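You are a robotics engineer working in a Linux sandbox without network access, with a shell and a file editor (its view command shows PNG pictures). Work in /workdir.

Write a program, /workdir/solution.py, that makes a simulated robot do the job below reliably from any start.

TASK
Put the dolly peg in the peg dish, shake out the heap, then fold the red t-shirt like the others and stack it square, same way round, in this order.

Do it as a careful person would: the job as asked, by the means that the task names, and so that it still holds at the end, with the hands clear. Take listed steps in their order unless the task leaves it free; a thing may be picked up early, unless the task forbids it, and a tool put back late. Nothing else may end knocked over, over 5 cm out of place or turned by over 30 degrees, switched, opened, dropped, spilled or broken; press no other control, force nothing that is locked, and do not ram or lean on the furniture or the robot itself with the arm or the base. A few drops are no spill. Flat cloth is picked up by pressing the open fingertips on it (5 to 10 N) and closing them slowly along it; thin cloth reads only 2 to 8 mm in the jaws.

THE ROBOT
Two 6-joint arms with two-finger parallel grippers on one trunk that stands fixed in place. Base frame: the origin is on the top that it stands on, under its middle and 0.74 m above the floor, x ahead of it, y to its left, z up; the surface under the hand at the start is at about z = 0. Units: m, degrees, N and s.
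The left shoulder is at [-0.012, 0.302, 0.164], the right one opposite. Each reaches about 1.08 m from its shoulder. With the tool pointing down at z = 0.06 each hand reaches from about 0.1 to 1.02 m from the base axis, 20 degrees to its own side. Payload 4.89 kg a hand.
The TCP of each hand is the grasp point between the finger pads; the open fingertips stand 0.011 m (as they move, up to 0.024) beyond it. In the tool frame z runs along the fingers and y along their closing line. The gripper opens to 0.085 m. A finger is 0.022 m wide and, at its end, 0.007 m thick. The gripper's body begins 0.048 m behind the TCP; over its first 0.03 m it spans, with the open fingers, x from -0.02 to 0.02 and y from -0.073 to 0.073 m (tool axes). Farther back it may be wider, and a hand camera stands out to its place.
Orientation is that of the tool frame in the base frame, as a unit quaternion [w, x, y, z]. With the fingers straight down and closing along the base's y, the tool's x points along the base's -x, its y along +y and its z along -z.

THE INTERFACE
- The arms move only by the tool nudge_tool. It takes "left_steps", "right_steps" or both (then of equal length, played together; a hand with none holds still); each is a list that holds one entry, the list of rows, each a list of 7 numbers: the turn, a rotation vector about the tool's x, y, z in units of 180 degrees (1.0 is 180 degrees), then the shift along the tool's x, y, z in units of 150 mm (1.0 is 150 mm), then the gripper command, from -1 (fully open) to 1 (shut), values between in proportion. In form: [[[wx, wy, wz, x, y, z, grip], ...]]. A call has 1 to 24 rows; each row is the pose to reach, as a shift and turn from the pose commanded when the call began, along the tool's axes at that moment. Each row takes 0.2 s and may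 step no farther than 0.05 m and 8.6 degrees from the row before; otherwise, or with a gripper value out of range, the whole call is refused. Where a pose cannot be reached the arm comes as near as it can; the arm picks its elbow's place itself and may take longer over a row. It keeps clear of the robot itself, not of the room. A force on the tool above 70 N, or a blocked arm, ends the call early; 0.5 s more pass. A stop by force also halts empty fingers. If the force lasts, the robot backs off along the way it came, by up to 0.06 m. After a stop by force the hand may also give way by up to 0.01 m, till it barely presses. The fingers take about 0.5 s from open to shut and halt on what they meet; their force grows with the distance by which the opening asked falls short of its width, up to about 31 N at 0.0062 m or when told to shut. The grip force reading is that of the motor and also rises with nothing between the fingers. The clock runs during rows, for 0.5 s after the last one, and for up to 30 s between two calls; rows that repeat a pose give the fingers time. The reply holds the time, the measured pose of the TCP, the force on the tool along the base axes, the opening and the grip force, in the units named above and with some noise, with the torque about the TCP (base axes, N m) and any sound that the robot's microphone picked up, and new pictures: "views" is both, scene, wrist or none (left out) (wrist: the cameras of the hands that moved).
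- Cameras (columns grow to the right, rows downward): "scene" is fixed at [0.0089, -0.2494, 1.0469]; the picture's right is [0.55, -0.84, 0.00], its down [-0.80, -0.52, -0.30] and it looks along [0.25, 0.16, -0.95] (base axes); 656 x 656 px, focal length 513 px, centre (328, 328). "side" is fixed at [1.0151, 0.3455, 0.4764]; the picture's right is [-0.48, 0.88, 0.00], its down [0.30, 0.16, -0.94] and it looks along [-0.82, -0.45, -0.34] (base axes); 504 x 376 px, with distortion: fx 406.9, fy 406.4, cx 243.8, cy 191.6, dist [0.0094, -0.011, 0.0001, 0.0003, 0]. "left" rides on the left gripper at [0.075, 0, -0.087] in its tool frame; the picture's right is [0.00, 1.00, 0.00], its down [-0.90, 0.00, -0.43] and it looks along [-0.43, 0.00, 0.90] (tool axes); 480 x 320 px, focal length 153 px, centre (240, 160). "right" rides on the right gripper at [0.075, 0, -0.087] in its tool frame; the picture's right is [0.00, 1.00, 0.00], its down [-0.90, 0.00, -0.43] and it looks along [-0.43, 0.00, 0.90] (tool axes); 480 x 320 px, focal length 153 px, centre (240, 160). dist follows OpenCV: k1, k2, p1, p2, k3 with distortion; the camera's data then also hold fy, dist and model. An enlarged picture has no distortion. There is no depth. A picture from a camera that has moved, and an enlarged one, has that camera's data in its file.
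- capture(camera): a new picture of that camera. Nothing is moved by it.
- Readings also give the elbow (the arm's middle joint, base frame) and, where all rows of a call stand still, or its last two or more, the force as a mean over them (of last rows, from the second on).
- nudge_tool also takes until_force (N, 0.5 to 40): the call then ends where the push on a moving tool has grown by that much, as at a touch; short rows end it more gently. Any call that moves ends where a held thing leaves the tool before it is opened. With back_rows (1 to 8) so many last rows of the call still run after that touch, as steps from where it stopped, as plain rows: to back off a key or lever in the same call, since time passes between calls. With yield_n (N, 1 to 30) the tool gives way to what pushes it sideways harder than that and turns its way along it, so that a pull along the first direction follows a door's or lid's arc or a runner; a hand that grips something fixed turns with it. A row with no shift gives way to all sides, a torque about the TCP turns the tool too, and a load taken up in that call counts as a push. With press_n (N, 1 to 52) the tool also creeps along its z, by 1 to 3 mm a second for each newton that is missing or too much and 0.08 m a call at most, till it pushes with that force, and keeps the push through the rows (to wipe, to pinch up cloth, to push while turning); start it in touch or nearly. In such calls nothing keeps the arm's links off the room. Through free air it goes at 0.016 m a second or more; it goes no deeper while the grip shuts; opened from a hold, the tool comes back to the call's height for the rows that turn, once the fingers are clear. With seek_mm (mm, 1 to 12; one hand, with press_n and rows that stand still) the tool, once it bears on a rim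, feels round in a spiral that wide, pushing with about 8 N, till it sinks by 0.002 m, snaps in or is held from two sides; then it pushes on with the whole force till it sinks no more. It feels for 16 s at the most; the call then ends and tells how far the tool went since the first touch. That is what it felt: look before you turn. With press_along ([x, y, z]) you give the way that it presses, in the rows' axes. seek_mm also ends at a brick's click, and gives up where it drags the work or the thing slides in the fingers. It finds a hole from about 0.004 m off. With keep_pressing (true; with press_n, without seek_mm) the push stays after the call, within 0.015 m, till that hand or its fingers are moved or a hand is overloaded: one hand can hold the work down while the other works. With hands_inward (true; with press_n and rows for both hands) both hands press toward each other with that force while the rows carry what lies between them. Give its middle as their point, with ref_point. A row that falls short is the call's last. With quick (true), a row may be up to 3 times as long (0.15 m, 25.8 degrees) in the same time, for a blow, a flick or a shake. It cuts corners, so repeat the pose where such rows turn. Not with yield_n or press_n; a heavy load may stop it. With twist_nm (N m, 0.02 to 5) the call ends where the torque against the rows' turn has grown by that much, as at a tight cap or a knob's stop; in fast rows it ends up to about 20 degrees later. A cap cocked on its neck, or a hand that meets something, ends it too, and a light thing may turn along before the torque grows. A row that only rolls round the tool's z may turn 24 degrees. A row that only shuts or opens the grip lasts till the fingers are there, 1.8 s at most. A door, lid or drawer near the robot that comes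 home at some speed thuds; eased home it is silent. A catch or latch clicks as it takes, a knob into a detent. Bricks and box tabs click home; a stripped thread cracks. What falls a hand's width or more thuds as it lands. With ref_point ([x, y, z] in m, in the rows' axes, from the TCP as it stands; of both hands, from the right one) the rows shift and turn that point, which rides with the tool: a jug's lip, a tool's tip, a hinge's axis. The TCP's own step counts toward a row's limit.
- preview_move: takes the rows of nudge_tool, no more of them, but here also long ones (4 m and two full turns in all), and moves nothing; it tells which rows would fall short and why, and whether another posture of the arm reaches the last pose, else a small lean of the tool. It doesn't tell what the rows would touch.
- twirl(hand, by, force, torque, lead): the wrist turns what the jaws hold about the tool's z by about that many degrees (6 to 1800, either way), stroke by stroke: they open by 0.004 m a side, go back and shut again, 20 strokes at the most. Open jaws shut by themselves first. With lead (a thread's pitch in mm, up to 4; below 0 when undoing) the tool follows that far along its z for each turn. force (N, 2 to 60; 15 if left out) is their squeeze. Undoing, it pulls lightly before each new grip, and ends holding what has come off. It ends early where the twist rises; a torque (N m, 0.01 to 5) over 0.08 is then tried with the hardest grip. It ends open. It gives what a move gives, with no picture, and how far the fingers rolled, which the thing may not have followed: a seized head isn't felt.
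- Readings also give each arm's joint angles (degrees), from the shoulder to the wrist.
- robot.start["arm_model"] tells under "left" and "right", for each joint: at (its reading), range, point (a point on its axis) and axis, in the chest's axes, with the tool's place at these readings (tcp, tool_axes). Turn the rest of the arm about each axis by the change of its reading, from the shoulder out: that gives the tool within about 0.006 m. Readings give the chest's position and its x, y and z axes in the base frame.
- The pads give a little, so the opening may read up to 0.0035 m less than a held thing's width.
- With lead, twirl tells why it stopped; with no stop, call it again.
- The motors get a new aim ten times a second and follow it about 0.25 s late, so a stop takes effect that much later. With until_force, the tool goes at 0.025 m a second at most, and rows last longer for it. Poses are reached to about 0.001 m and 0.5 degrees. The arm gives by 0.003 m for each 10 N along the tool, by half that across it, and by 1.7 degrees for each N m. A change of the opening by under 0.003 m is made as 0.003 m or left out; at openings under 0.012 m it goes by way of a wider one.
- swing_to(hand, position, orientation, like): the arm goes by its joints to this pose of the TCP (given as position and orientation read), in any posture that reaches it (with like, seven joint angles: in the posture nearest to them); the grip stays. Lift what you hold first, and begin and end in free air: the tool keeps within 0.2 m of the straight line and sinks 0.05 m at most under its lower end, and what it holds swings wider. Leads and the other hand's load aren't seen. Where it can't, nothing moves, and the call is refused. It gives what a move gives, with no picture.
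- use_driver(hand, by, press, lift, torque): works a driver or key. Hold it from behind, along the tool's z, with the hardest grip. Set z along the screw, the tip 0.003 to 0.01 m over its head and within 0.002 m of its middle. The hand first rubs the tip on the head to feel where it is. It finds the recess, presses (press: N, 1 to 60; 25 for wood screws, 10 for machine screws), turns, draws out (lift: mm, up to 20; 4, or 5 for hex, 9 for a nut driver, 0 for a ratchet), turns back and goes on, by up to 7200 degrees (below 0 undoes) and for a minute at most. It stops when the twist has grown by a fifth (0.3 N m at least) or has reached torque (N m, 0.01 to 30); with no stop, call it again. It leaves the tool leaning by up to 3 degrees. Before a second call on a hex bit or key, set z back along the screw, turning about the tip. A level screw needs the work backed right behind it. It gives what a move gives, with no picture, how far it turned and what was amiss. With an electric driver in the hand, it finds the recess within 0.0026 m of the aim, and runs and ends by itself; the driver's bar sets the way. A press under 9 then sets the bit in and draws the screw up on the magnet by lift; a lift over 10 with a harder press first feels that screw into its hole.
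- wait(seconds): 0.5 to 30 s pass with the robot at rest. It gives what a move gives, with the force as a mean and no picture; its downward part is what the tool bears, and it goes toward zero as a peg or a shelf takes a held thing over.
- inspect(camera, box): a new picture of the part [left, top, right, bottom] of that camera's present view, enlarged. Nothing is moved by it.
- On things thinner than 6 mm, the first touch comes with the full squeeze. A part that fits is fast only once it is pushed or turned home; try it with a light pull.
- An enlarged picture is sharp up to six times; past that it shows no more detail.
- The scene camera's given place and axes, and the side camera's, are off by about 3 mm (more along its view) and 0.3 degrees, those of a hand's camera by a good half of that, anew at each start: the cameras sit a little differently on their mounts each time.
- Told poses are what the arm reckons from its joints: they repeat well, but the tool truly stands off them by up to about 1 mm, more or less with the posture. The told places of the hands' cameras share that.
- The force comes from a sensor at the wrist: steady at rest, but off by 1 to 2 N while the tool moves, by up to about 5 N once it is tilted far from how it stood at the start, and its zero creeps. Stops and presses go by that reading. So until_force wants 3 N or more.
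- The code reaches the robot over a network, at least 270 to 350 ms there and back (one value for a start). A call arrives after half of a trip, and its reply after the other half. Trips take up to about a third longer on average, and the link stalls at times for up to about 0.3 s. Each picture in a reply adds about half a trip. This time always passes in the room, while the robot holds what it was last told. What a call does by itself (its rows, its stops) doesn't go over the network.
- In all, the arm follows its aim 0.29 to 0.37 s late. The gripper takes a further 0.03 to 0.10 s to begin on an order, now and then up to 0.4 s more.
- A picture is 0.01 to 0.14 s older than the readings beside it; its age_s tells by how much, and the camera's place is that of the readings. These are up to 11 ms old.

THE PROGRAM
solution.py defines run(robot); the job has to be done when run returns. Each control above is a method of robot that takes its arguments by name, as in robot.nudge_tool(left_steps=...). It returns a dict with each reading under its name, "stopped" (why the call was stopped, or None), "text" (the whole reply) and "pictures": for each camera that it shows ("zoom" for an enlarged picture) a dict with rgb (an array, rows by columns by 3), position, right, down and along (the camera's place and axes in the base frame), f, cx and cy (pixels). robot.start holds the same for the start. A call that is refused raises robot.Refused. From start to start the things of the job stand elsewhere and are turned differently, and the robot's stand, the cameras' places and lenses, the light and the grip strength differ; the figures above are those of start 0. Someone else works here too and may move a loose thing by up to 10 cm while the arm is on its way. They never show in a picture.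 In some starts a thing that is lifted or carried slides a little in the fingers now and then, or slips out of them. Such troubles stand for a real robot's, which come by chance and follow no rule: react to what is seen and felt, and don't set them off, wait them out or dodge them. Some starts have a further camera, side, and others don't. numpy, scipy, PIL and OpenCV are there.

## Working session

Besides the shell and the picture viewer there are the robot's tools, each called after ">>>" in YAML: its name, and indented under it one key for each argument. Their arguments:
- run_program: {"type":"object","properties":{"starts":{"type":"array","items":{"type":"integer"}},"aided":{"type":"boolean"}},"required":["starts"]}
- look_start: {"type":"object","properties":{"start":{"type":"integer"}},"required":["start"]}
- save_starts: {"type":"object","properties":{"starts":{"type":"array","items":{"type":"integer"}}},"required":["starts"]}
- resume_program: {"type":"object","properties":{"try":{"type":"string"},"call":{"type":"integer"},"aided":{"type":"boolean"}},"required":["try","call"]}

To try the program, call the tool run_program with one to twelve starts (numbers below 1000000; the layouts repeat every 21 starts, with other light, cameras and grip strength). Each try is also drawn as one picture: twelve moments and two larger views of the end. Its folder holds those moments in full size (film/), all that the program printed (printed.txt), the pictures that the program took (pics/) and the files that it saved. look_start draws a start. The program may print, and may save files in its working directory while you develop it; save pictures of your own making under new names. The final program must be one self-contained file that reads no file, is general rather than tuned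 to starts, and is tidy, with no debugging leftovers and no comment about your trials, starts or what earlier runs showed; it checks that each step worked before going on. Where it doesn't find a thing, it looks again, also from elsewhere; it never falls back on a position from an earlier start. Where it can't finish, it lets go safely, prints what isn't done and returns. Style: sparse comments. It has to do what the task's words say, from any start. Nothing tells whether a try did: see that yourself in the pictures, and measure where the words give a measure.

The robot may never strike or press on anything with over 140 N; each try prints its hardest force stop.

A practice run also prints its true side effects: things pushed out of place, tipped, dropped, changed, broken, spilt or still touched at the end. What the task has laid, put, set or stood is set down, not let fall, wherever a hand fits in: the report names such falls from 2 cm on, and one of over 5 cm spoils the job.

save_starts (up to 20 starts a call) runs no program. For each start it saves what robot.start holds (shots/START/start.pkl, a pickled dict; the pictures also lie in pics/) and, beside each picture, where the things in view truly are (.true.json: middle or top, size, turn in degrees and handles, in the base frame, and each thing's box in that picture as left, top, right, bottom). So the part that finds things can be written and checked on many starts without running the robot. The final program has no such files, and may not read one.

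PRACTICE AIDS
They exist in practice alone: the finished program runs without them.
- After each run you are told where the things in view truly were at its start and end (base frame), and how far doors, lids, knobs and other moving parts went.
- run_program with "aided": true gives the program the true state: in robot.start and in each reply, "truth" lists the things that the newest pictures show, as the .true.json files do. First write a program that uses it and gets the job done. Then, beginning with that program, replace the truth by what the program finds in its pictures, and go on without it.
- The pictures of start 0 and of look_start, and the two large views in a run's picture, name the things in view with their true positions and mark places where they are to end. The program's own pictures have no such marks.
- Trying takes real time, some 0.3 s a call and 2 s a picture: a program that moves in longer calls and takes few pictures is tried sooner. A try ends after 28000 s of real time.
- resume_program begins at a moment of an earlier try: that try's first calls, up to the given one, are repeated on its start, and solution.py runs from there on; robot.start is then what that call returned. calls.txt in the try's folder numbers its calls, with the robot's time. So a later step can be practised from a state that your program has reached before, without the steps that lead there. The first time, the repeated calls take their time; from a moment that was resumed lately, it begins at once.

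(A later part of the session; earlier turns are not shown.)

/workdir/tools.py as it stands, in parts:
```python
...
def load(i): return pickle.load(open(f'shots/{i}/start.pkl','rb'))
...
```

>>> run_program:
  starts: [3]

```text
start 3: the program ran to its end; ended at 115 s after 72 calls; force stops 0; side effects: none; picture: runs/006_start3/film.png
truly, at the start (base frame, m): dolly peg middle [0.396, -0.307, 0.016], turned 104.0 degrees; peg dish top [0.382, -0.175, 0.012], turned 96.0 degrees; red t-shirt middle [0.295, 0.345, 0.032], its own corners (two of the hem, then the upper outer ends) [[0.313, 0.353, 0.021], [0.293, 0.359, 0.001], [0.275, 0.286, 0.001], [0.274, 0.45, 0.007]], the middle of its top edge [0.233, 0.35, 0.001], 19% lying open; folded yellow t-shirt middle [0.602, -0.26, 0.039], turned 90.0 degrees; folded blue t-shirt middle [0.603, -0.25, 0.018], turned 87.0 degrees; linen board middle [0.603, -0.255, 0.004], turned 88.0 degrees; peg dish middle [0.382, -0.175, 0.02], turned 96.0 degrees; peg board middle [0.389, -0.235, 0.004], turned 96.0 degrees
truly, at the end (base frame, m): dolly peg middle [0.396, -0.307, 0.016], turned 104.0 degrees; peg dish top [0.382, -0.175, 0.012], turned 96.0 degrees; red t-shirt middle [0.295, 0.345, 0.032], its own corners (two of the hem, then the upper outer ends) [[0.313, 0.353, 0.021], [0.293, 0.359, 0.001], [0.275, 0.286, 0.001], [0.274, 0.45, 0.007]], the middle of its top edge [0.233, 0.35, 0.001], 19% lying open; peg dish middle [0.382, -0.175, 0.02], turned 96.0 degrees; peg board middle [0.389, -0.235, 0.004], turned 96.0 degrees; folded yellow t-shirt middle [0.602, -0.26, 0.039], turned 90.0 degrees; folded blue t-shirt middle [0.603, -0.25, 0.018], turned 87.0 degrees; linen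 board middle [0.603, -0.255, 0.004], turned 88.0 degrees
] [-33.8, -40.2, 0.0, 127.8, 91.3, 81.2, -49.2] [-0.1639, -0.262, 0.489] [0.2, 0.4, -0.1]
FK left [0.5828, 0.3294, 0.4465] [0.347, -0.429, 0.834, -0.033] [2.3, -12.1, 0.0, 103.8, 130.0, 105.5, 51.3] [-0.0291, 0.4169, 0.58] [0.4, -2.5, 0.6]
FK right [0.3523, -0.4551, 0.3587] [-0.256, -0.418, 0.853, 0.178] [-25.3, -7.6, 0.0, 93.8, 51.0, 99.7, -74.3] [0.0118, -0.3899, 0.585] [0.4, 0.4, 0.9]
FK left [0.541, 0.4323, 0.3536] [-0.234, 0.139, 0.961, 0.051] [-10.6, 12.1, 0.0, 73.6, 61.5, 103.8, -24.0] [0.1489, 0.4291, 0.5804] [2.0, 2.1, -0.3]
FK right [0.3141, -0.166, 0.4484] [0.211, -0.656, 0.713, -0.129] [29.1, -33.4, 0.0, 109.2, 103.3, 98.4, -58.2] [-0.148, -0.5281, 0.5188] [0.6, -0.8, -1.6]
FK left [0.4617, 0.2705, 0.3231] [-0.199, -0.272, 0.941, 0.033] [0.5, 2.0, 0.0, 88.6, 67.4, 87.2, 32.2] [0.075, 0.413, 0.589] [0.9, 1.9, -0.9]
FK right [0.3375, -0.1682, 0.4199] [0.208, -0.423, 0.88, -0.058] [25.7, -30.6, 0.0, 110.5, 104.0, 96.5, -27.1] [-0.1382, -0.5069, 0.5299] [-0.1, 0.3, -1.5]
FK left [0.4873, 0.4645, 0.4043] [0.189, 0.684, 0.702, -0.065] [-37.8, -14.2, 0.0, 95.5, 76.6, 67.4, -127.3] [-0.018, 0.3509, 0.5758] [-0.6, -1.0, 0.2]
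FK right [0.5468, -0.4289, 0.3435] [-0.081, 0.085, 0.989, 0.092] [-21.0, 2.4, 0.0, 86.1, 76.5, 82.4, -12.0] [0.0789, -0.4202, 0.589] [-0.3, 0.4, 0.2]
FK left [0.3983, 0.4962, 0.314] [0.45, 0.088, 0.888, -0.023] [-84.1, -58.9, 0.0, 137.0, 74.4, 36.5, -97.3] [0.0302, 0.0571, 0.3841] [0.6, -3.6, 1.7]
FK right [0.4113, -0.1872, 0.3456] [-0.06, 0.456, 0.877, 0.141] [4.2, -18.6, 0.0, 108.0, 92.1, 72.5, 59.6] [-0.076, -0.4231, 0.567] [0.3, 0.0, -0.6]
FK left [0.4029, 0.4884, 0.3157] [0.436, 0.067, 0.897, -0.016] [-79.0, -59.7, 0.0, 138.4, 84.7, 38.5, -84.6] [-0.0031, 0.059, 0.379] [0.6, -3.3, 1.1]
FK right [0.4213, -0.1849, 0.3447] [-0.089, 0.407, 0.901, 0.121] [4.6, -14.1, 0.0, 103.6, 87.2, 72.8, 52.9] [-0.044, -0.4209, 0.576] [-0.7, 0.2, -0.8]
FK left [0.403, 0.4873, 0.3159] [0.436, 0.067, 0.897, -0.015] [-78.8, -59.8, 0.0, 138.5, 85.0, 38.5, -84.3] [-0.0049, 0.0581, 0.3781] [1.0, -3.6, 1.6]
FK right [0.4318, -0.1944, 0.3525] [-0.078, 0.349, 0.929, 0.095] [5.2, -11.8, 0.0, 99.9, 84.7, 76.3, 45.9] [-0.027, -0.4209, 0.5799] [-0.5, 0.2, -0.6]
FK left [0.4022, 0.4841, 0.3171] [0.432, 0.076, 0.899, -0.016] [-78.2, -59.5, 0.0, 137.9, 84.3, 39.1, -85.0] [-0.008, 0.0599, 0.38] [0.1, -3.2, 1.2]
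FK right [0.4226, -0.2227, 0.3542] [-0.077, 0.347, 0.927, 0.117] [-0.3, -15.7, 0.0, 102.7, 83.4, 74.3, 40.2] [-0.0551, -0.4118, 0.5729] [-0.1, 0.1, -0.1]
```

```bash
cd /workdir; cat runs/006_start3/printed.txt | cut -c1-420
```

```text
0.3 0 0 ['every row is in reach'] ['every row is in reach']
0.3 90 -90 ['every row is in reach'] ['every row is in reach']
0.3 -90 90 ['every row is in reach'] ['every row is in reach']
0.3 45 -45 ['every row is in reach'] ['every row is in reach']
0.3 -45 45 ['every row is in reach'] ['every row is in reach']
0.24 0 0 ['every row is in reach'] ['every row is in reach']
0.24 90 -90 ['every row is in reach'] ['every row is in reach']
0.24 -90 90 ['every row is in reach'] ['every row is in reach']
0.24 45 -45 ['every row is in reach'] ['every row is in reach']
0.24 -45 45 ['every row is in reach'] ['every row is in reach']
0.2 0 0 ['every row is in reach'] ['every row is in reach']
0.2 90 -90 ['every row is in reach'] ['every row is in reach']
0.2 -90 90 ['every row is in reach'] ['every row is in reach']
0.2 45 -45 ['every row is in reach'] ['every row is in reach']
0.2 -45 45 ['every row is in reach'] ['every row is in reach']
0.16 0 0 ['every row is in reach'] ['every row is in reach']
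0.16 90 -90 ['every row is in reach'] ['every row is in reach']
0.16 -90 90 ['every row is in reach'] ['every row is in reach']
0.16 45 -45 ['every row is in reach'] ['every row is in reach']
0.16 -45 45 ['every row is in reach'] ['every row is in reach']
0.14 0 0 ['every row is in reach'] ['every row is in reach']
0.14 90 -90 ['every row is in reach'] ['every row is in reach']
0.14 -90 90 ['every row is in reach'] ['every row is in reach']
0.14 45 -45 ['every row is in reach'] ['every row is in reach']
0.14 -45 45 ['every row is in reach'] ['every row is in reach']
0.12 0 0 ['every row is in reach'] ['every row is in reach']
0.12 90 -90 ['every row is in reach'] ['every row is in reach']
0.12 -90 90 ['every row is in reach'] ['every row is in reach']
0.12 45 -45 ['every row is in reach'] ['every row is in reach']
0.12 -45 45 ['every row is in reach'] ['every row is in reach']
0.1 0 0 ['every row is in reach'] ['every row is in reach']
0.1 90 -90 ['every row is in reach'] ['every row is in reach']
0.1 -90 90 ['every row is in reach'] ['every row is in reach']
0.1 45 -45 ['every row is in reach'] ['every row is in reach']
0.1 -45 45 ['every row is in reach'] ['every row is in reach']
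STOP stopped in row 8 (right hand): the force on the tool changed by as much as was asked; the commanded pose now lies on the row's line, as far along as the tool got
touch 0.085 0.0099 real 16 sim 20.9 ([0.5, 0.6, 0.299], [0.2, 0.5, -0.2], 0.0852) ([0.5, 0.051, 0.011], [-0.3, 0.6, 2.1], 0.0852)
[0.4999 0.0506 0.0109] ["right joints allow a turn about the tool's z of: [140.0, -210.0]", "stopped in row 8 (right hand): the force on the tool changed by as much as was asked; the commanded pose now lies on the row's line, as far along as the tool got"]
STOP stopped in row 6 (right hand): the force on the tool changed by as much as was asked; the commanded pose now lies on the row's line, as far along as the tool got
touch 0.060 0.0182 real 19 sim 26.0 ([0.5, 0.6, 0.299], [0.1, 0.3, -0.2], 0.0852) ([0.5, 0.051, 0.019], [0.1, 0.3, 1.7], 0.06)
[0.5004 0.051  0.0188] ["right joints allow a turn about the tool's z of: [140.0, -210.0]", "stopped in row 6 (right hand): the force on the tool changed by as much as was asked; the commanded pose now lies on the row's line, as far along as the tool got"]
STOP stopped in row 5 (right hand): the force on the tool changed by as much as was asked; the commanded pose now lies on the row's line, as far along as the tool got
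touch 0.040 0.0220 real 22 sim 30.8 ([0.5, 0.6, 0.299], [0.3, 0.5, -0.1], 0.0852) ([0.501, 0.05, 0.022], [-0.2, 0.2, 1.2], 0.0401)
[0.5008 0.0504 0.0223] ["right joints allow a turn about the tool's z of: [140.0, -210.0]", "stopped in row 5 (right hand): the force on the tool changed by as much as was asked; the commanded pose now lies on the row's line, as far along as the tool got"]
STOP stopped in row 5 (right hand): the force on the tool changed by as much as was asked; the commanded pose now lies on the row's line, as far along as the tool got
touch 0.020 0.0238 real 26 sim 35.7 ([0.5, 0.6, 0.299], [0.1, 0.4, -0.2], 0.0852) ([0.5, 0.05, 0.024], [0.2, 0.3, 0.7], 0.0199)
[0.5004 0.0505 0.0242] ["right joints allow a turn about the tool's z of: [140.0, -210.0]", "stopped in row 5 (right hand): the force on the tool changed by as much as was asked; the commanded pose now lies on the row's line, as far along as the tool got"]
STOP stopped in row 5 (right hand): the force on the tool changed by as much as was asked; the commanded pose now lies on the row's line, as far along as the tool got
touch 0.000 0.0240 real 29 sim 40.5 ([0.5, 0.6, 0.299], [0.2, 0.5, 0.0], 0.0852) ([0.501, 0.05, 0.024], [0.1, 0.0, 0.7], 0.0)
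[0.5007 0.0504 0.0238] ["right joints allow a turn about the tool's z of: [140.0, -210.0]", "stopped in row 5 (right hand): the force on the tool changed by as much as was asked; the commanded pose now lies on the row's line, as far along as the tool got"]
pre real 31 sim 43.2 ([0.5, 0.6, 0.299], [0.0, 0.3, -0.2], 0.0852) ([0.501, 0.05, 0.028], [-0.2, 0.1, 0.6], 0.0401)
press real 32 sim 45.1 ([0.5, 0.6, 0.3], [0.3, 0.3, -0.2], 0.0852) ([0.501, 0.05, 0.022], [-2.4, -1.1, 8.8], 0.0401)
["right joints allow a turn about the tool's z of: [140.0, -210.0]"]
shut real 41 sim 58.1 ([0.5, 0.6, 0.3], [0.1, 0.6, 0.1], 0.0852) ([0.501, 0.05, 0.024], [-1.3, -0.6, 6.6], 0.0)
["right joints allow a turn about the tool's z of: [140.0, -210.0]"]
pre real 44 sim 61.6 ([0.5, 0.6, 0.299], [0.4, 0.8, -0.3], 0.0852) ([0.5, 0.05, 0.028], [-0.1, -0.3, 0.0], 0.0401)
press+shut real 53 sim 74.4 ([0.5, 0.6, 0.3], [0.3, 0.7, 0.1], 0.0852) ([0.5, 0.05, 0.024], [-2.1, -1.1, 7.7], 0.0)
["right joints allow a turn about the tool's z of: [140.0, -210.0]"]
['right hand out of reach, approached as far as the arm can: row 11 (row 11: joint 3 at its end (1 is at the shoulder); short by 0.019 m and 0.0 degrees)', "right joints allow a turn about the tool's z of: [120.0, -220.0]"] ['right hand out of reach, approached as far as the arm can', "right joints allow a turn about the tool's z of"]
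far real 56 sim 78.1 ([0.5, 0.6, 0.299], [0.4, 0.6, 0.0], 0.0852) ([0.456, 0.231, 0.418], [0.0, 0.4, -0.3], 0.0)
FK left [0.4907, 0.2446, 0.2575] [0.11, -0.164, 0.98, 0.004] [7.6, -10.1, 0.0, 116.3, 118.2, 94.1, 26.2] [-0.0139, 0.4231, 0.583] [0.3, 0.0, 0.8]
FK right [0.5194, -0.339, 0.4384] [0.077, 0.662, 0.739, -0.099] [0.9, -2.2, 0.0, 79.5, 76.0, 104.4, 84.8] [0.044, -0.4131, 0.5888] [-0.2, 0.6, 0.2]
FK left [0.4528, 0.4826, 0.2787] [-0.282, -0.468, 0.826, -0.136] [-36.1, 2.8, 0.0, 95.7, 63.6, 78.8, 19.4] [0.0809, 0.4259, 0.5889] [0.0, 1.3, 0.0]
FK right [0.423, -0.3425, 0.2555] [-0.096, -0.435, 0.893, 0.055] [-8.4, -11.3, 0.0, 111.2, 87.3, 91.0, -60.2] [-0.0209, -0.401, 0.581] [0.0, 0.3, 0.4]
FK left [0.3794, 0.254, 0.4134] [-0.082, 0.388, 0.725, -0.563] [-19.2, 0.1, 0.0, 89.8, 24.4, 58.1, -96.2] [0.063, 0.4138, 0.589] [-0.6, 2.3, 0.1]
FK right [0.316, -0.2454, 0.3806] [0.114, -0.256, 0.945, 0.168] [-13.5, -40.6, 0.0, 114.0, 75.7, 66.7, -43.4] [-0.207, -0.3488, 0.487] [0.3, -0.4, -0.9]
FK left [0.3255, 0.2331, 0.4105] [0.09, 0.031, 0.989, -0.113] [-0.7, -36.1, 0.0, 108.6, 82.6, 76.6, -3.1] [-0.1899, 0.4099, 0.508] [-0.4, 0.1, 0.1]
FK right [0.3481, -0.407, 0.2727] [0.074, -0.136, 0.987, 0.036] [-33.8, -40.2, 0.0, 127.8, 91.3, 81.2, -49.2] [-0.1639, -0.262, 0.489] [0.2, 0.4, -0.1]
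FK left [0.5828, 0.3294, 0.4465] [0.347, -0.429, 0.834, -0.033] [2.3, -12.1, 0.0, 103.8, 130.0, 105.5, 51.3] [-0.0291, 0.4169, 0.58] [0.4, -2.5, 0.6]
FK right [0.3523, -0.4551, 0.3587] [-0.256, -0.418, 0.853, 0.178] [-25.3, -7.6, 0.0, 93.8, 51.0, 99.7, -74.3] [0.0118, -0.3899, 0.585] [0.4, 0.4, 0.9]
FK left [0.541, 0.4323, 0.3536] [-0.234, 0.139, 0.961, 0.051] [-10.6, 12.1, 0.0, 73.6, 61.5, 103.8, -24.0] [0.1489, 0.4291, 0.5804] [2.0, 2.1, -0.3]
FK right [0.3141, -0.166, 0.4484] [0.211, -0.656, 0.713, -0.129] [29.1, -33.4, 0.0, 109.2, 103.3, 98.4, -58.2] [-0.148, -0.5281, 0.5188] [0.6, -0.8, -1.6]
FK left [0.4617, 0.2705, 0.3231] [-0.199, -0.272, 0.941, 0.033] [0.5, 2.0, 0.0, 88.6, 67.4, 87.2, 32.2] [0.075, 0.413, 0.589] [0.9, 1.9, -0.9]
FK right [0.3375, -0.1682, 0.4199] [0.208, -0.423, 0.88, -0.058] [25.7, -30.6, 0.0, 110.5, 104.0, 96.5, -27.1] [-0.1382, -0.5069, 0.5299] [-0.1, 0.3, -1.5]
FK left [0.4873, 0.4645, 0.4043] [0.189, 0.684, 0.702, -0.065] [-37.8, -14.2, 0.0, 95.5, 76.6, 67.4, -127.3] [-0.018, 0.3509, 0.5758] [-0.6, -1.0, 0.2]
FK right [0.5468, -0.4289, 0.3435] [-0.081, 0.085, 0.989, 0.092] [-21.0, 2.4, 0.0, 86.1, 76.5, 82.4, -12.0] [0.0789, -0.4202, 0.589] [-0.3, 0.4, 0.2]
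FK left [0.3983, 0.4962, 0.314] [0.45, 0.088, 0.888, -0.023] [-84.1, -58.9, 0.0, 137.0, 74.4, 36.5, -97.3] [0.0302, 0.0571, 0.3841] [0.6, -3.6, 1.7]
FK right [0.4113, -0.1872, 0.3456] [-0.06, 0.456, 0.877, 0.141] [4.2, -18.6, 0.0, 108.0, 92.1, 72.5, 59.6] [-0.076, -0.4231, 0.567] [0.3, 0.0, -0.6]
FK left [0.4029, 0.4884, 0.3157] [0.436, 0.067, 0.897, -0.016] [-79.0, -59.7, 0.0, 138.4, 84.7, 38.5, -84.6] [-0.0031, 0.059, 0.379] [0.6, -3.3, 1.1]
FK right [0.4213, -0.1849, 0.3447] [-0.089, 0.407, 0.901, 0.121] [4.6, -14.1, 0.0, 103.6, 87.2, 72.8, 52.9] [-0.044, -0.4209, 0.576] [-0.7, 0.2, -0.8]
FK left [0.403, 0.4873, 0.3159] [0.436, 0.067, 0.897, -0.015] [-78.8, -59.8, 0.0, 138.5, 85.0, 38.5, -84.3] [-0.0049, 0.0581, 0.3781] [1.0, -3.6, 1.6]
FK right [0.4318, -0.1944, 0.3525] [-0.078, 0.349, 0.929, 0.095] [5.2, -11.8, 0.0, 99.9, 84.7, 76.3, 45.9] [-0.027, -0.4209, 0.5799] [-0.5, 0.2, -0.6]
FK left [0.4022, 0.4841, 0.3171] [0.432, 0.076, 0.899, -0.016] [-78.2, -59.5, 0.0, 137.9, 84.3, 39.1, -85.0] [-0.008, 0.0599, 0.38] [0.1, -3.2, 1.2]
FK right [0.4226, -0.2227, 0.3542] [-0.077, 0.347, 0.927, 0.117] [-0.3, -15.7, 0.0, 102.7, 83.4, 74.3, 40.2] [-0.0551, -0.4118, 0.5729] [-0.1, 0.1, -0.1]
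```

```bash
cd /workdir; cat > src/a_head.py <<'E'
"""Put the dolly peg in its dish, shake out the red t-shirt, fold it like the others and stack it."""
import itertools

import cv2
import numpy as np
from scipy import ndimage, optimize
from scipy.spatial.transform import Rotation

HANDS = ("left", "right")
SIDE = {"left": 1, "right": -1}
OTHER = {"left": "right", "right": "left"}
WIDE = 0.085
UP = np.array([0.0, 0.0, 1.0])


class GiveUp(Exception):
    pass


def norm(v):
    return np.linalg.norm(v, axis=-1)


def unit(v):
    v = np.asarray(v, float)
    return v / np.maximum(norm(v), 1e-9)[..., None]


def heading(v):
    v = np.asarray(v, float)
    return np.degrees(np.arctan2(v[..., 1], v[..., 0]))


def towards(angle):
    return np.stack([np.cos(np.radians(angle)), np.sin(np.radians(angle))], -1)


def across(v):
    v = np.asarray(v, float)
    return np.stack([-v[..., 1], v[..., 0]], -1)


def wrap(angle, period=360):
    return (angle + period / 2) % period - period / 2


def at_height(xy, z):
    xy = np.asarray(xy, float)[..., :2]
    return np.concatenate([xy, np.broadcast_to(z, xy.shape[:-1])[..., None]], -1)


E
cat > src/b_arms.py <<'E'
# ---------------------------------------------------------------- arms
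# A pose is [x, y, z, yaw, lean x, lean y, opening]. At yaw 0 the jaws close along the base's y;
# the lean (degrees) is the way that the fingers point, off the vertical.

def pose(xy, z, yaw, opening, lean=(0, 0)):
    return np.array([xy[0], xy[1], z, yaw, lean[0], lean[1], opening], float)


def changed(old, xy=None, z=None, yaw=None, opening=None, lean=None):
    new = np.array(old, float)
    for where, value in ((slice(0, 2), xy), (2, z), (3, yaw), (slice(4, 6), lean), (6, opening)):
        if value is not None:
            new[where] = value
    return new


def tool_turn(poses):
    poses = np.atleast_2d(poses)
    nil = np.zeros(len(poses))
    lean = Rotation.from_rotvec(np.c_[poses[:, 5], -poses[:, 4], nil], degrees=True)
    return lean * Rotation.from_rotvec(np.c_[nil, nil, poses[:, 3]], degrees=True) * Rotation.from_quat([0, 1, 0, 0])


def tip_reach(opening):
    """How far the fingertips stand beyond the TCP."""
    return np.sqrt(0.057 ** 2 - np.maximum(opening / 2 - 0.005, 0) ** 2) - 0.0327


def segment_gaps(a, b, c, d):
    u, v, w = b - a, d - c, a - c
    uu, uv, vv, uw, vw = ((p * q).sum(-1) for p, q in ((u, u), (u, v), (v, v), (u, w), (v, w)))
    s = np.clip((uv * vw - vv * uw) / (uu * vv - uv ** 2 + 1e-12), 0, 1)
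    t = np.clip((uv * s + vw) / (vv + 1e-12), 0, 1)
    s = np.clip((uv * t - uw) / (uu + 1e-12), 0, 1)
    return norm(w + s[..., None] * u - t[..., None] * v)


class Arm:
    """Reach and outline (capsules, from the base out to the hand's camera) of one arm."""
    RADII = np.array([0.075, 0.062, 0.052, 0.062, 0.044, 0.042, 0.042, 0.042, 0.022, 0.014, 0.022])
    NEAREST, FARTHEST = 0.21, 0.785

    def __init__(self, start, hand):
        model = start["arm_model"][hand]
        point = np.array(model["point"]) + start["chest position"]
        axis = np.array(model["axis"])
        self.side, self.base = SIDE[hand], point[0]
        flat = point - np.outer((point - self.base) @ axis[1], axis[1])
        wrist = point[5] + axis[5] * ((point[6] - point[5]) @ axis[5])
        self.upper, self.fore = norm(flat[3] - flat[1]), norm(flat[4] - flat[3])
        self.offset, self.link = abs((wrist - self.base) @ axis[1]), norm(wrist - point[5])
        self.tool = norm(np.array(model["tcp"]) + start["chest position"] - wrist)

    def solve(self, poses):
        poses = np.atleast_2d(poses)
        axes = tool_turn(poses).as_matrix()
        wrist = poses[:, :3] - self.tool * axes[..., 2]
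        out = (wrist - self.base)[:, :2]
        swing = heading(out) + self.side * np.degrees(np.arcsin(np.minimum(self.offset / norm(out), 1)))
        ahead = at_height(towards(swing), 0)
        inward = self.side * np.cross(ahead, UP)
        link = unit(self.side * np.cross(inward, axes[..., 2]))
        knuckle = wrist - self.link * link - self.offset * inward
        return dict(axes=axes, wrist=wrist, swing=swing, ahead=ahead, inward=inward, link=link, knuckle=knuckle,
                    span=norm(knuckle - self.base), radial=((knuckle - self.base) * ahead).sum(-1))

    def slack(self, poses):
        """By how much (m) the poses lie inside the arm's easy reach."""
        s = self.solve(poses)
        return np.minimum.reduce([self.FARTHEST - s["span"], s["span"] - self.NEAREST, s["radial"] - 0.13])

    def leaned(self, poses, most=60):
        """The poses, leaned away from the base or toward it as little as reach asks."""
        poses = np.array(np.atleast_2d(poses), float)
        short = np.nonzero(self.slack(poses) < 0)[0]
        if len(short):
            far = self.solve(poses[short])["span"] > 0.6
            way = unit(poses[short, :2] - self.base[:2]) * np.where(far, 1, -1)[:, None]
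            low, high = np.zeros(len(short)), np.full(len(short), float(most))
            for _ in range(9):
                trial = poses[short]
                trial[:, 4:6] += way * (low + high)[:, None] / 2
                good = self.slack(trial) >= 0
                low, high = np.where(good, low, (low + high) / 2), np.where(good, (low + high) / 2, high)
            poses[short, 4:6] += way * high[:, None]
        return poses

    def capsules(self, poses):
        poses = np.atleast_2d(poses)
        s = self.solve(poses)
        base, inward, knuckle, wrist, tcp = self.base + 0 * s["wrist"], s["inward"], s["knuckle"], s["wrist"], poses[:, :3]
        x, y, z = s["axes"].transpose(2, 0, 1)
        span = np.minimum(s["span"], self.upper + self.fore - 1e-4)
        rise = np.arctan2(knuckle[:, 2] - base[:, 2], s["radial"])
        rise += np.arccos(np.clip((span ** 2 + self.upper ** 2 - self.fore ** 2) / (2 * span * self.upper), -1, 1))
        elbow = base + self.upper * (np.cos(rise)[:, None] * s["ahead"] + np.sin(rise)[:, None] * UP)
        jaws = np.maximum(poses[:, 6:7] / 2 + 0.01, 0.042)
        tips = poses[:, 6:7] / 2
        ends = [(base - 0.12 * UP, base), (base, base + 0.16 * inward), (base + 0.138 * inward, elbow + 0.138 * inward),
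                (elbow + 0.16 * inward, elbow), (elbow, knuckle), (knuckle - 0.02 * inward, knuckle + self.offset * inward),
                (wrist - (self.link + 0.03) * s["link"], wrist), (wrist - 0.03 * z, tcp - 0.11 * z),
                (tcp - 0.055 * z - jaws * y, tcp - 0.055 * z + jaws * y), (tcp - tips * y, tcp + tips * y),
                (tcp - 0.12 * z, tcp - 0.095 * z + 0.075 * x)]
        return np.array(ends).transpose(1, 2, 0, 3)

    def easy_yaw(self, xy):
        return float(self.solve(pose(xy, 0.1, 0, 0))["swing"][0])


class Arms:
    """Plays straight runs of poses on both arms and keeps track of what was commanded."""
    MAST = np.array([[[0.04, 0, 0.03], [-0.04, 0, 0.1]], [[-0.04, 0, 0.1], [-0.04, 0, 1.0]]])
    MAST_RADII = np.array([0.045, 0.03])

    def __init__(self, robot):
        self.robot, self.now = robot, dict(robot.start)
        self.arm = {h: Arm(robot.start, h) for h in HANDS}
        self.sent = {h: np.array([0, 0, 0, 0, 0, 0, robot.start[h + "_opening"]], float) for h in HANDS}
        self.moved_at = dict.fromkeys(HANDS, -10.0)
        self.aim = {}
        for h in HANDS:
            self.reread(h)

    def call(self, name, **arguments):
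        reply = getattr(self.robot, name)(**arguments)
        self.now.update(reply)
        return reply

    def place(self, hand):
        return np.array(self.now[hand + "_position"], float)

    def opening(self, hand):
        return self.now[hand + "_opening"]

    def force(self, hand):
        return np.array(self.now[hand + "_wrist_force"], float)

    def reread(self, hand):
        turn = Rotation.from_quat(np.roll(self.now[hand + "_orientation"], -1))
        z = turn.apply(UP)
        lean = unit(z[:2]) * np.degrees(np.arccos(np.clip(-z[2], -1, 1)))
        upright = Rotation.from_rotvec([-lean[1], lean[0], 0], degrees=True) * turn
        easy = self.arm[hand].easy_yaw(self.place(hand))
        yaw = easy + wrap(heading(upright.apply([-1, 0, 0])) - easy)
        self.sent[hand] = pose(self.place(hand), self.place(hand)[2], yaw, min(self.sent[hand][6], WIDE), lean)
        self.aim[hand] = self.sent[hand].copy()

    def true_up(self, hand):
        """At rest in free air the reading tells the commanded place."""
        if self.now["time_s"] - self.moved_at[hand] > 0.3:
            self.sent[hand][:3] = self.place(hand)

    def clearance(self, poses):
        """Least gap (m) between the two arms and the mast, for each pair of poses."""
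        ends = {h: self.arm[h].capsules(poses.get(h, self.sent[h])) for h in HANDS}
        (a, b), (c, d), radii = ends["left"], ends["right"], Arm.RADII
        gap = (segment_gaps(a[:, :, None], b[:, :, None], c[:, None], d[:, None]) - radii[:, None] - radii).min((1, 2))
        for a, b in ends.values():
            mast = segment_gaps(a[:, 2:, None], b[:, 2:, None], self.MAST[:, 0], self.MAST[:, 1])
            gap = np.minimum(gap, (mast - radii[2:, None] - self.MAST_RADII).min((1, 2)))
        return gap

    def track(self, ways, step=0.048, turn=8.2, origin=None):
        """Rows (as poses) through the waypoints; all hands pass their n-th waypoints together."""
        last = {h: (origin or self.aim)[h] for h in ways}
        rows = {h: [] for h in ways}
        share = np.linspace(0, 1, 41)
        for goals in zip(*ways.values()):
            goals = dict(zip(ways, goals))
            cost = np.zeros(len(share) - 1)
            for h, goal in goals.items():
                line = self.arm[h].leaned(last[h] + share[:, None] * (goal - last[h]))
                turns = tool_turn(line)
                angle = np.degrees((turns[:-1].inv() * turns[1:]).magnitude())
                cost = np.maximum.reduce([cost, norm(np.diff(line[:, :3], axis=0)) / step, angle / turn])
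            total = np.r_[0, np.cumsum(cost + 1e-6)]
            count = int(np.ceil(total[-1]))
            stops = np.interp(total[-1] * np.arange(1, count + 1) / count, total, share)
            for h, goal in goals.items():
                rows[h] += list(last[h] + stops[:, None] * (goal - last[h]))
            last = goals
        return {h: np.array(r) for h, r in rows.items()}

    def play(self, track, **options):
        """Sends the rows; returns whether all of them ran."""
        track = {h: np.array(t, float) for h, t in track.items()}
        sent = {h: self.arm[h].leaned(t) for h, t in track.items()}
        limit = (0.149, 25.5) if options.get("quick") else (0.0495, 8.5)
        while True:
            over = np.zeros(len(next(iter(sent.values()))), bool)
            before = {h: np.vstack([self.sent[h], t[:-1]]) for h, t in sent.items()}
            for h, t in sent.items():
                angle = np.degrees((tool_turn(before[h]).inv() * tool_turn(t)).magnitude())
                over |= (norm(t[:, :3] - before[h][:, :3]) > limit[0]) | (angle > limit[1])
            if not over.any():
                break
            sent = {h: np.insert(t, np.nonzero(over)[0], ((t + before[h]) / 2)[over], 0) for h, t in sent.items()}
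        for first in range(0, len(over), 24):
            part = {h: t[first:first + 24] for h, t in sent.items()}
            steps = {}
            for h, t in part.items():
                back = tool_turn(self.sent[h])[0].inv()
                grip = np.clip(1 - 2 * t[:, 6] / WIDE, -1, 1)
                rows = np.c_[(back * tool_turn(t)).as_rotvec() / np.pi, back.apply(t[:, :3] - self.sent[h][:3]) / 0.15, grip]
                steps[h + "_steps"] = [rows.tolist()]
            reply = self.call("nudge_tool", **steps, **options)
            short = "out of reach" in reply["text"]
            for h, t in part.items():
                self.moved_at[h] = reply["time_s"]
                upright = np.ptp(np.vstack([self.sent[h], t])[:, 3:6], axis=0).max() < 0.01
                self.sent[h], self.aim[h] = t[-1].copy(), track[h][-1].copy()
                if short or (reply["stopped"] and not upright):
                    self.reread(h)
                elif reply["stopped"] or "press_n" in options:
                    self.sent[h][:3] = self.aim[h][:3] = self.place(h)
            if short or reply["stopped"]:
                self.trouble = reply["stopped"] or "out of reach"
                print('   STOP', [l for l in reply['text'].split('\n') if 'reach' in l or 'stop' in l])  #DBG
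                return False
        return True

    def go(self, ways, step=0.048, rest=0, **options):
        track = self.track(ways, step)
        return self.play({h: np.vstack([t] + [t[-1]] * rest) for h, t in track.items()}, **options)


E
cat > t_fk.py <<'E'
exec(open('src/a_head.py').read()); exec(open('src/b_arms.py').read())
from tools import load
import re
s=load(3)
class R: start=s
A=Arms(R)
print(vars(A.arm['left']),vars(A.arm['right']), A.sent)
for l in open('runs/006_start3/printed.txt'):
    if l.startswith('FK'):
        h=l.split()[1]; p,q,j,e,f=[eval(x) for x in re.findall(r'\[.*?\]',l)]
        A.now[h+'_position']=p;A.now[h+'_orientation']=q;A.reread(h)
        so=A.arm[h].solve(A.sent[h]); c=A.arm[h].capsules(A.sent[h])
        print(h,j[0],so['swing'].round(1),c[0,0,4].round(3),e,j[6],(A.sent[h][3]-so['swing']).round(1),A.arm[h].slack(A.sent[h]).round(3),A.clearance({}).round(3))
E
python3 t_fk.py
```

```text
{'side': 1, 'base': array([0.0602, 0.42  , 0.1638]), 'upper': np.float64(0.4250483583565691), 'fore': np.float64(0.39205159070626583), 'offset': np.float64(0.13401418999999998), 'link': np.float64(0.10000871312574176), 'tool': np.float64(0.24206047146411516)} {'side': -1, 'base': array([ 0.0602, -0.42  ,  0.1638]), 'upper': np.float64(0.4250083782189675), 'fore': np.float64(0.39202541426080373), 'offset': np.float64(0.13399259999999996), 'link': np.float64(0.10003212555225291), 'tool': np.float64(0.24206018765057763)} {'left': array([ 6.43200000e-01,  3.47900000e-01,  2.70800000e-01, -1.15463195e-14,
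        1.14591521e-01,  0.00000000e+00,  8.50000000e-02]), 'right': array([ 5.51900000e-01, -9.41000000e-02,  3.02800000e-01,  1.14591521e-01,
       -1.14591406e-04,  1.14591406e-01,  8.50000000e-02])}
left 7.6 [-7.6] [-0.013  0.43   0.582] [-0.0139, 0.4231, 0.583] 26.2 [26.6] [0.172] [0.178]
right 0.9 [0.9] [ 0.043 -0.42   0.588] [0.044, -0.4131, 0.5888] 84.8 [-84.6] [0.157] [0.179]
left -36.1 [36.2] [0.077 0.432 0.588] [0.0809, 0.4259, 0.5889] 19.4 [22.9] [0.236] [0.181]
right -8.4 [-8.4] [-0.022 -0.408  0.581] [-0.0209, -0.401, 0.581] -60.2 [60.4] [0.173] [0.161]
left -19.2 [19.2] [0.06  0.42  0.589] [0.063, 0.4138, 0.589] -96.2 [-75.5] [0.206] [0.161]
right -13.5 [-13.6] [-0.209 -0.355  0.486] [-0.207, -0.3488, 0.487] -43.4 [43.9] [-0.031] [0.147]
left -0.7 [0.7] [-0.19   0.417  0.507] [-0.1899, 0.4099, 0.508] -3.1 [-4.3] [-0.006] [0.147]
right -33.8 [-33.7] [-0.168 -0.268  0.488] [-0.1639, -0.262, 0.489] -49.2 [49.4] [-0.013] [0.048]
left 2.3 [-2.3] [-0.029  0.424  0.579] [-0.0291, 0.4169, 0.58] 51.3 [56.8] [0.173] [0.048]
right -25.3 [-25.3] [ 0.009 -0.396  0.585] [0.0118, -0.3899, 0.585] -74.3 [77.5] [0.205] [0.172]
left -10.6 [10.5] [0.148 0.436 0.579] [0.1489, 0.4291, 0.5804] -24.0 [-27.] [0.13] [0.185]
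right 29.1 [29.1] [-0.144 -0.534  0.519] [-0.148, -0.5281, 0.5188] -58.2 [56.1] [0.016] [0.21]
left 0.5 [-0.5] [0.074 0.42  0.589] [0.075, 0.413, 0.589] 32.2 [32.7] [0.2] [0.191]
right 25.7 [25.7] [-0.135 -0.514  0.53 ] [-0.1382, -0.5069, 0.5299] -27.1 [25.6] [0.04] [0.191]
left -37.8 [37.9] [-0.022  0.356  0.576] [-0.018, 0.3509, 0.5758] -127.3 [-126.4] [0.153] [0.165]
right -21.0 [-21.] [ 0.076 -0.426  0.588] [0.0789, -0.4202, 0.589] -12.0 [11.1] [0.188] [0.165]
left -84.1 [84.2] [0.023 0.058 0.383] [0.0302, 0.0571, 0.3841] -97.3 [-95.5] [-0.11] [-0.006]
right 4.2 [4.2] [-0.075 -0.43   0.567] [-0.076, -0.4231, 0.567] 59.6 [-59.1] [0.126] [-0.006]
left -79.0 [79.1] [-0.009  0.06   0.378] [-0.0031, 0.059, 0.379] -84.6 [-87.6] [-0.112] [-0.025]
right 4.6 [4.6] [-0.043 -0.428  0.576] [-0.044, -0.4209, 0.576] 52.9 [-53.2] [0.158] [-0.025]
left -78.8 [78.9] [-0.011  0.059  0.377] [-0.0049, 0.0581, 0.3781] -84.3 [-87.4] [-0.113] [-0.026]
right 5.2 [5.1] [-0.027 -0.428  0.58 ] [-0.027, -0.4209, 0.5799] 45.9 [-46.3] [0.174] [-0.026]
left -78.2 [78.4] [-0.014  0.061  0.378] [-0.008, 0.0599, 0.38] -85.0 [-88.] [-0.113] [-0.026]
right -0.3 [-0.3] [-0.055 -0.419  0.573] [-0.0551, -0.4118, 0.5729] 40.2 [-40.7] [0.147] [-0.026]
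```

>>> save_starts:
  starts: [43,64,85,106,127,148,169,190,211,232]

```text
shots/43: start.pkl, pics/000_scene.true.json, pics/000_right.true.json, pics/000_left.true.json, pics/000_side.true.json
shots/64: start.pkl, pics/000_scene.true.json, pics/000_right.true.json, pics/000_left.true.json, pics/000_side.true.json
shots/85: start.pkl, pics/000_scene.true.json, pics/000_right.true.json, pics/000_left.true.json, pics/000_side.true.json
shots/106: start.pkl, pics/000_scene.true.json, pics/000_right.true.json, pics/000_left.true.json, pics/000_side.true.json
shots/127: start.pkl, pics/000_scene.true.json, pics/000_right.true.json, pics/000_left.true.json, pics/000_side.true.json
shots/148: start.pkl, pics/000_scene.true.json, pics/000_right.true.json, pics/000_left.true.json, pics/000_side.true.json
shots/169: start.pkl, pics/000_scene.true.json, pics/000_right.true.json, pics/000_left.true.json, pics/000_side.true.json
shots/190: start.pkl, pics/000_scene.true.json, pics/000_right.true.json, pics/000_left.true.json, pics/000_side.true.json
shots/211: start.pkl, pics/000_scene.true.json, pics/000_right.true.json, pics/000_left.true.json, pics/000_side.true.json
shots/232: start.pkl, pics/000_scene.true.json, pics/000_right.true.json, pics/000_left.true.json, pics/000_side.true.json
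```

```bash
cd /workdir; cat > src/x_util.py <<'E'
import time
def project(c, P):
    d = np.asarray(P, float) - c['position']
    z = d @ c['along']
    return np.stack([c['cx'] + c['f'] * (d @ c['right']) / z, c['cy'] + c['f'] * (d @ c['down']) / z], -1)

def on_plane(c, uv, z=0.0):
    uv = np.asarray(uv, float)
    d = np.asarray(c['along']) + (uv[..., :1] + .5 - c['cx']) / c['f'] * np.asarray(c['right']) + (uv[..., 1:] + .5 - c['cy']) / c['f'] * np.asarray(c['down'])
    return c['position'] + d * (z - c['position'][2]) / d[..., 2:]

def red(rgb):
    x = cv2.GaussianBlur(rgb, (0, 0), 0.8).astype(np.float32) + 4
    r, g, b = x[..., 0], x[..., 1], x[..., 2]
    m = (r > 1.55 * g) & (r > 1.45 * b) & ((g - b) < 0.2 * (r - b))
    n, lab, st, _ = cv2.connectedComponentsWithStats(m.astype(np.uint8))
    return lab == 1 + np.argmax(st[1:, 4]) if n > 1 else m

class Exp:
    def __init__(s, robot):
        s.robot = robot; s.a = Arms(robot); s.t0 = time.time()
        s.k = VAR.get(tuple(robot.start['left_position']), 0)
        print('variant', s.k)
    def log(s, t):
        a = s.a
        sh = [x for x in a.now.get('truth', []) if x['name'] == 'red t-shirt']
        print(t, 'real %.0f' % (time.time() - s.t0), 'sim', a.now['time_s'], *[(a.place(h).round(3).tolist(), a.force(h).tolist(), a.opening(h)) for h in HANDS])
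        if sh: print('     ', sh[0]['own_corners'], sh[0]['neck'], sh[0]['lies_open'], sh[0]['top_z'])
    def T(s):
        return {t['name']: t for t in s.a.now['truth'] if 'centre' in t}
    def pts(s, pic):
        v, u = np.nonzero(red(pic['rgb']))
        return on_plane(pic, np.c_[u, v], 0.005)[:, :2]
    def look(s, tag=''):
        a = s.a
        a.go({'left': [pose([0.55, 0.62], 0.3, 20, a.aim['left'][6])], 'right': [pose([0.5, -0.3], 0.3, 20, a.aim['right'][6])]})
        pic = s.robot.start['pictures']['scene']
        uv = project(pic, [[x, y, 0] for x in (0.12, 0.75) for y in (-0.12, 0.58)])
        lo, hi = np.clip(uv.min(0), 0, 655), np.clip(uv.max(0), 0, 655)
        z = a.call('inspect', camera='scene', box=[int(v) for v in (*lo, *hi)])['pictures']['zoom']
        for h in HANDS: a.true_up(h)
        s.log('look ' + tag)
        return s.pts(z)
    def yaw(s, h, xy, d, near=None):
        near = s.a.arm[h].easy_yaw(xy) if near is None else near
        return near + wrap(heading(d) - 90 - near, 180)
    def pinch(s, spec, opening=0.035, clear=0.012, press=7):
        a = s.a
        a.go({h: [pose(p, 0.11, y, opening), pose(p, tip_reach(opening) + clear, y, opening)] for h, (p, y) in spec.items()})
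        n = int(clear / 0.003) + 1
        a.play({h: [a.aim[h]] * n + [changed(a.aim[h], opening=0)] for h in spec}, press_n=press)
        s.log('pinched')
    def tip(s, P, d, inset=0.016):
        t = P[np.argmax(P @ d)]
        o = unit(t - P[norm(P - t) < 0.04].mean(0))
        return t - o * inset, o
    def stretch(s, mid, line, z, start, most=0.6):
        a = s.a
        a.go({h: [changed(a.aim[h], z=0.12), changed(a.aim[h], mid + SIDE[h] * line * start / 2, z)] for h in HANDS}, rest=1)
        a.go({h: [changed(a.aim[h], mid + SIDE[h] * line * most / 2)] for h in HANDS}, until_force=4)
        w = norm(a.place('left') - a.place('right'))
        s.log('stretched %.3f' % w)
        return w
E
python3 - <<'E' > src/x_var.py
from tools import load
print('VAR =',{tuple(load(1+21*k)['left_position']):k for k in range(12)})
E
cat > src/e5.py <<'E'

def run(robot):
    e = Exp(robot); a = e.a; k = e.k
    P = e.look('heap')
    c = P.mean(0)
    far, near = np.array([0.38, -0.02]), np.array([0.5, 0.51])
    line = unit(near - far)
    for n in range(2):
        if n == 0 and k % 4 == 0:
            p = c + [0.01 * (k / 4 - 1), 0]
            a.go({'left': [pose(p, 0.2, 20 * k - 80, 0.04), pose(p, 0.08, 20 * k - 80, 0.04), pose(p, 0.08, 20 * k - 80, 0)]})
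            e.log('top')
        else:
            p, o = e.tip(P, towards(-150 + 22 * k) if n == 0 else -line)
            e.pinch({'left': (p, e.yaw('left', p, across(o)))}, clear=0.03 if n == 0 else 0.015)
        q = a.aim['left']
        top = 0.48 if n == 0 else 0.58
        start = far + line * (0.1 if n == 0 else 0.02)
        a.go({'left': [changed(q, z=0.2), changed(q, start, top, yaw=-30)]})
        e.log('hang')
        q = a.aim['left']
        a.go({'left': [changed(q, start + line * 0.1, top - 0.1), changed(q, near, 0.035), changed(q, near, 0.035, opening=0.04), changed(q, near + line * 0.02, 0.15, opening=0.04)]})
        P = e.look('hung %d' % n)
    mid, line = np.array([0.45, 0.23]), np.array([0, 1.])
    for n in range(2):
        if n == 0:
            spots = {h: e.tip(P, SIDE[h] * unit(near - far)) for h in HANDS}
        else:
            K = np.array(e.T()['red t-shirt']['own_corners'])[:, :2]
            free = [i for i in range(4) if abs(K[i][0] - 0.27) > 0.05 or abs(K[i][1] - 0.23) < 0.18]
            i = max(free, key=lambda i: K[i][0])
            pair = sorted([K[i], K[i ^ 1]], key=lambda p: -p[1])
            print('pair', i, pair)
            spots = {}
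            for h, t in zip(HANDS, pair):
                o = unit(t - P[norm(P - t) < 0.04].mean(0))
                spots[h] = (t - 0.016 * o, o)
        e.pinch({h: (p, e.yaw(h, p, across(o))) for h, (p, o) in spots.items()}, clear=0.015)
        w = e.stretch(mid, line, 0.45, min(norm(spots['left'][0] - spots['right'][0]) * 0.95, 0.44))
        w -= 0.015
        at = lambda x, z, w=w, **kw: {h: changed(a.aim[h], [x, 0.23 + SIDE[h] * w / 2], z, **kw) for h in HANDS}
        if k % 3 == 0:
            seq = [at(0.45, z) for z in [0.45, .33, .33, .47, .47, .33, .33, .47, .47]]
        elif k % 3 == 1:
            seq = [at(x, 0.45) for x in [0.45, .57, .45, .33, .45, .57, .45, .33, .45]]
        else:
            seq = [at(0.45, z, ww) for z, ww in [(.45, w), (.45, w * .6), (.45, w * .6), (.5, w), (.4, w), (.4, w * .6), (.4, w * .6), (.5, w), (.45, w)]]
        a.play({h: [s[h] for s in seq] for h in HANDS}, quick=True)
        e.log('shaken')
        a.call('capture', camera='side')
        end = 0.27 if n == 0 else 0.25
        seq = [at(0.68, 0.44), at(0.66, 0.38), at(end, 0.035), at(end, 0.035, opening=0.04), at(end - 0.01, 0.15, opening=0.04)]
        a.go({h: [s[h] for s in seq] for h in HANDS})
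        P = e.look('laid %d' % n)
E
cat src/a_head.py src/b_arms.py src/x_var.py src/x_util.py src/e5.py > solution.py; python3 -c "import solution"
```

```text
(no output)
```

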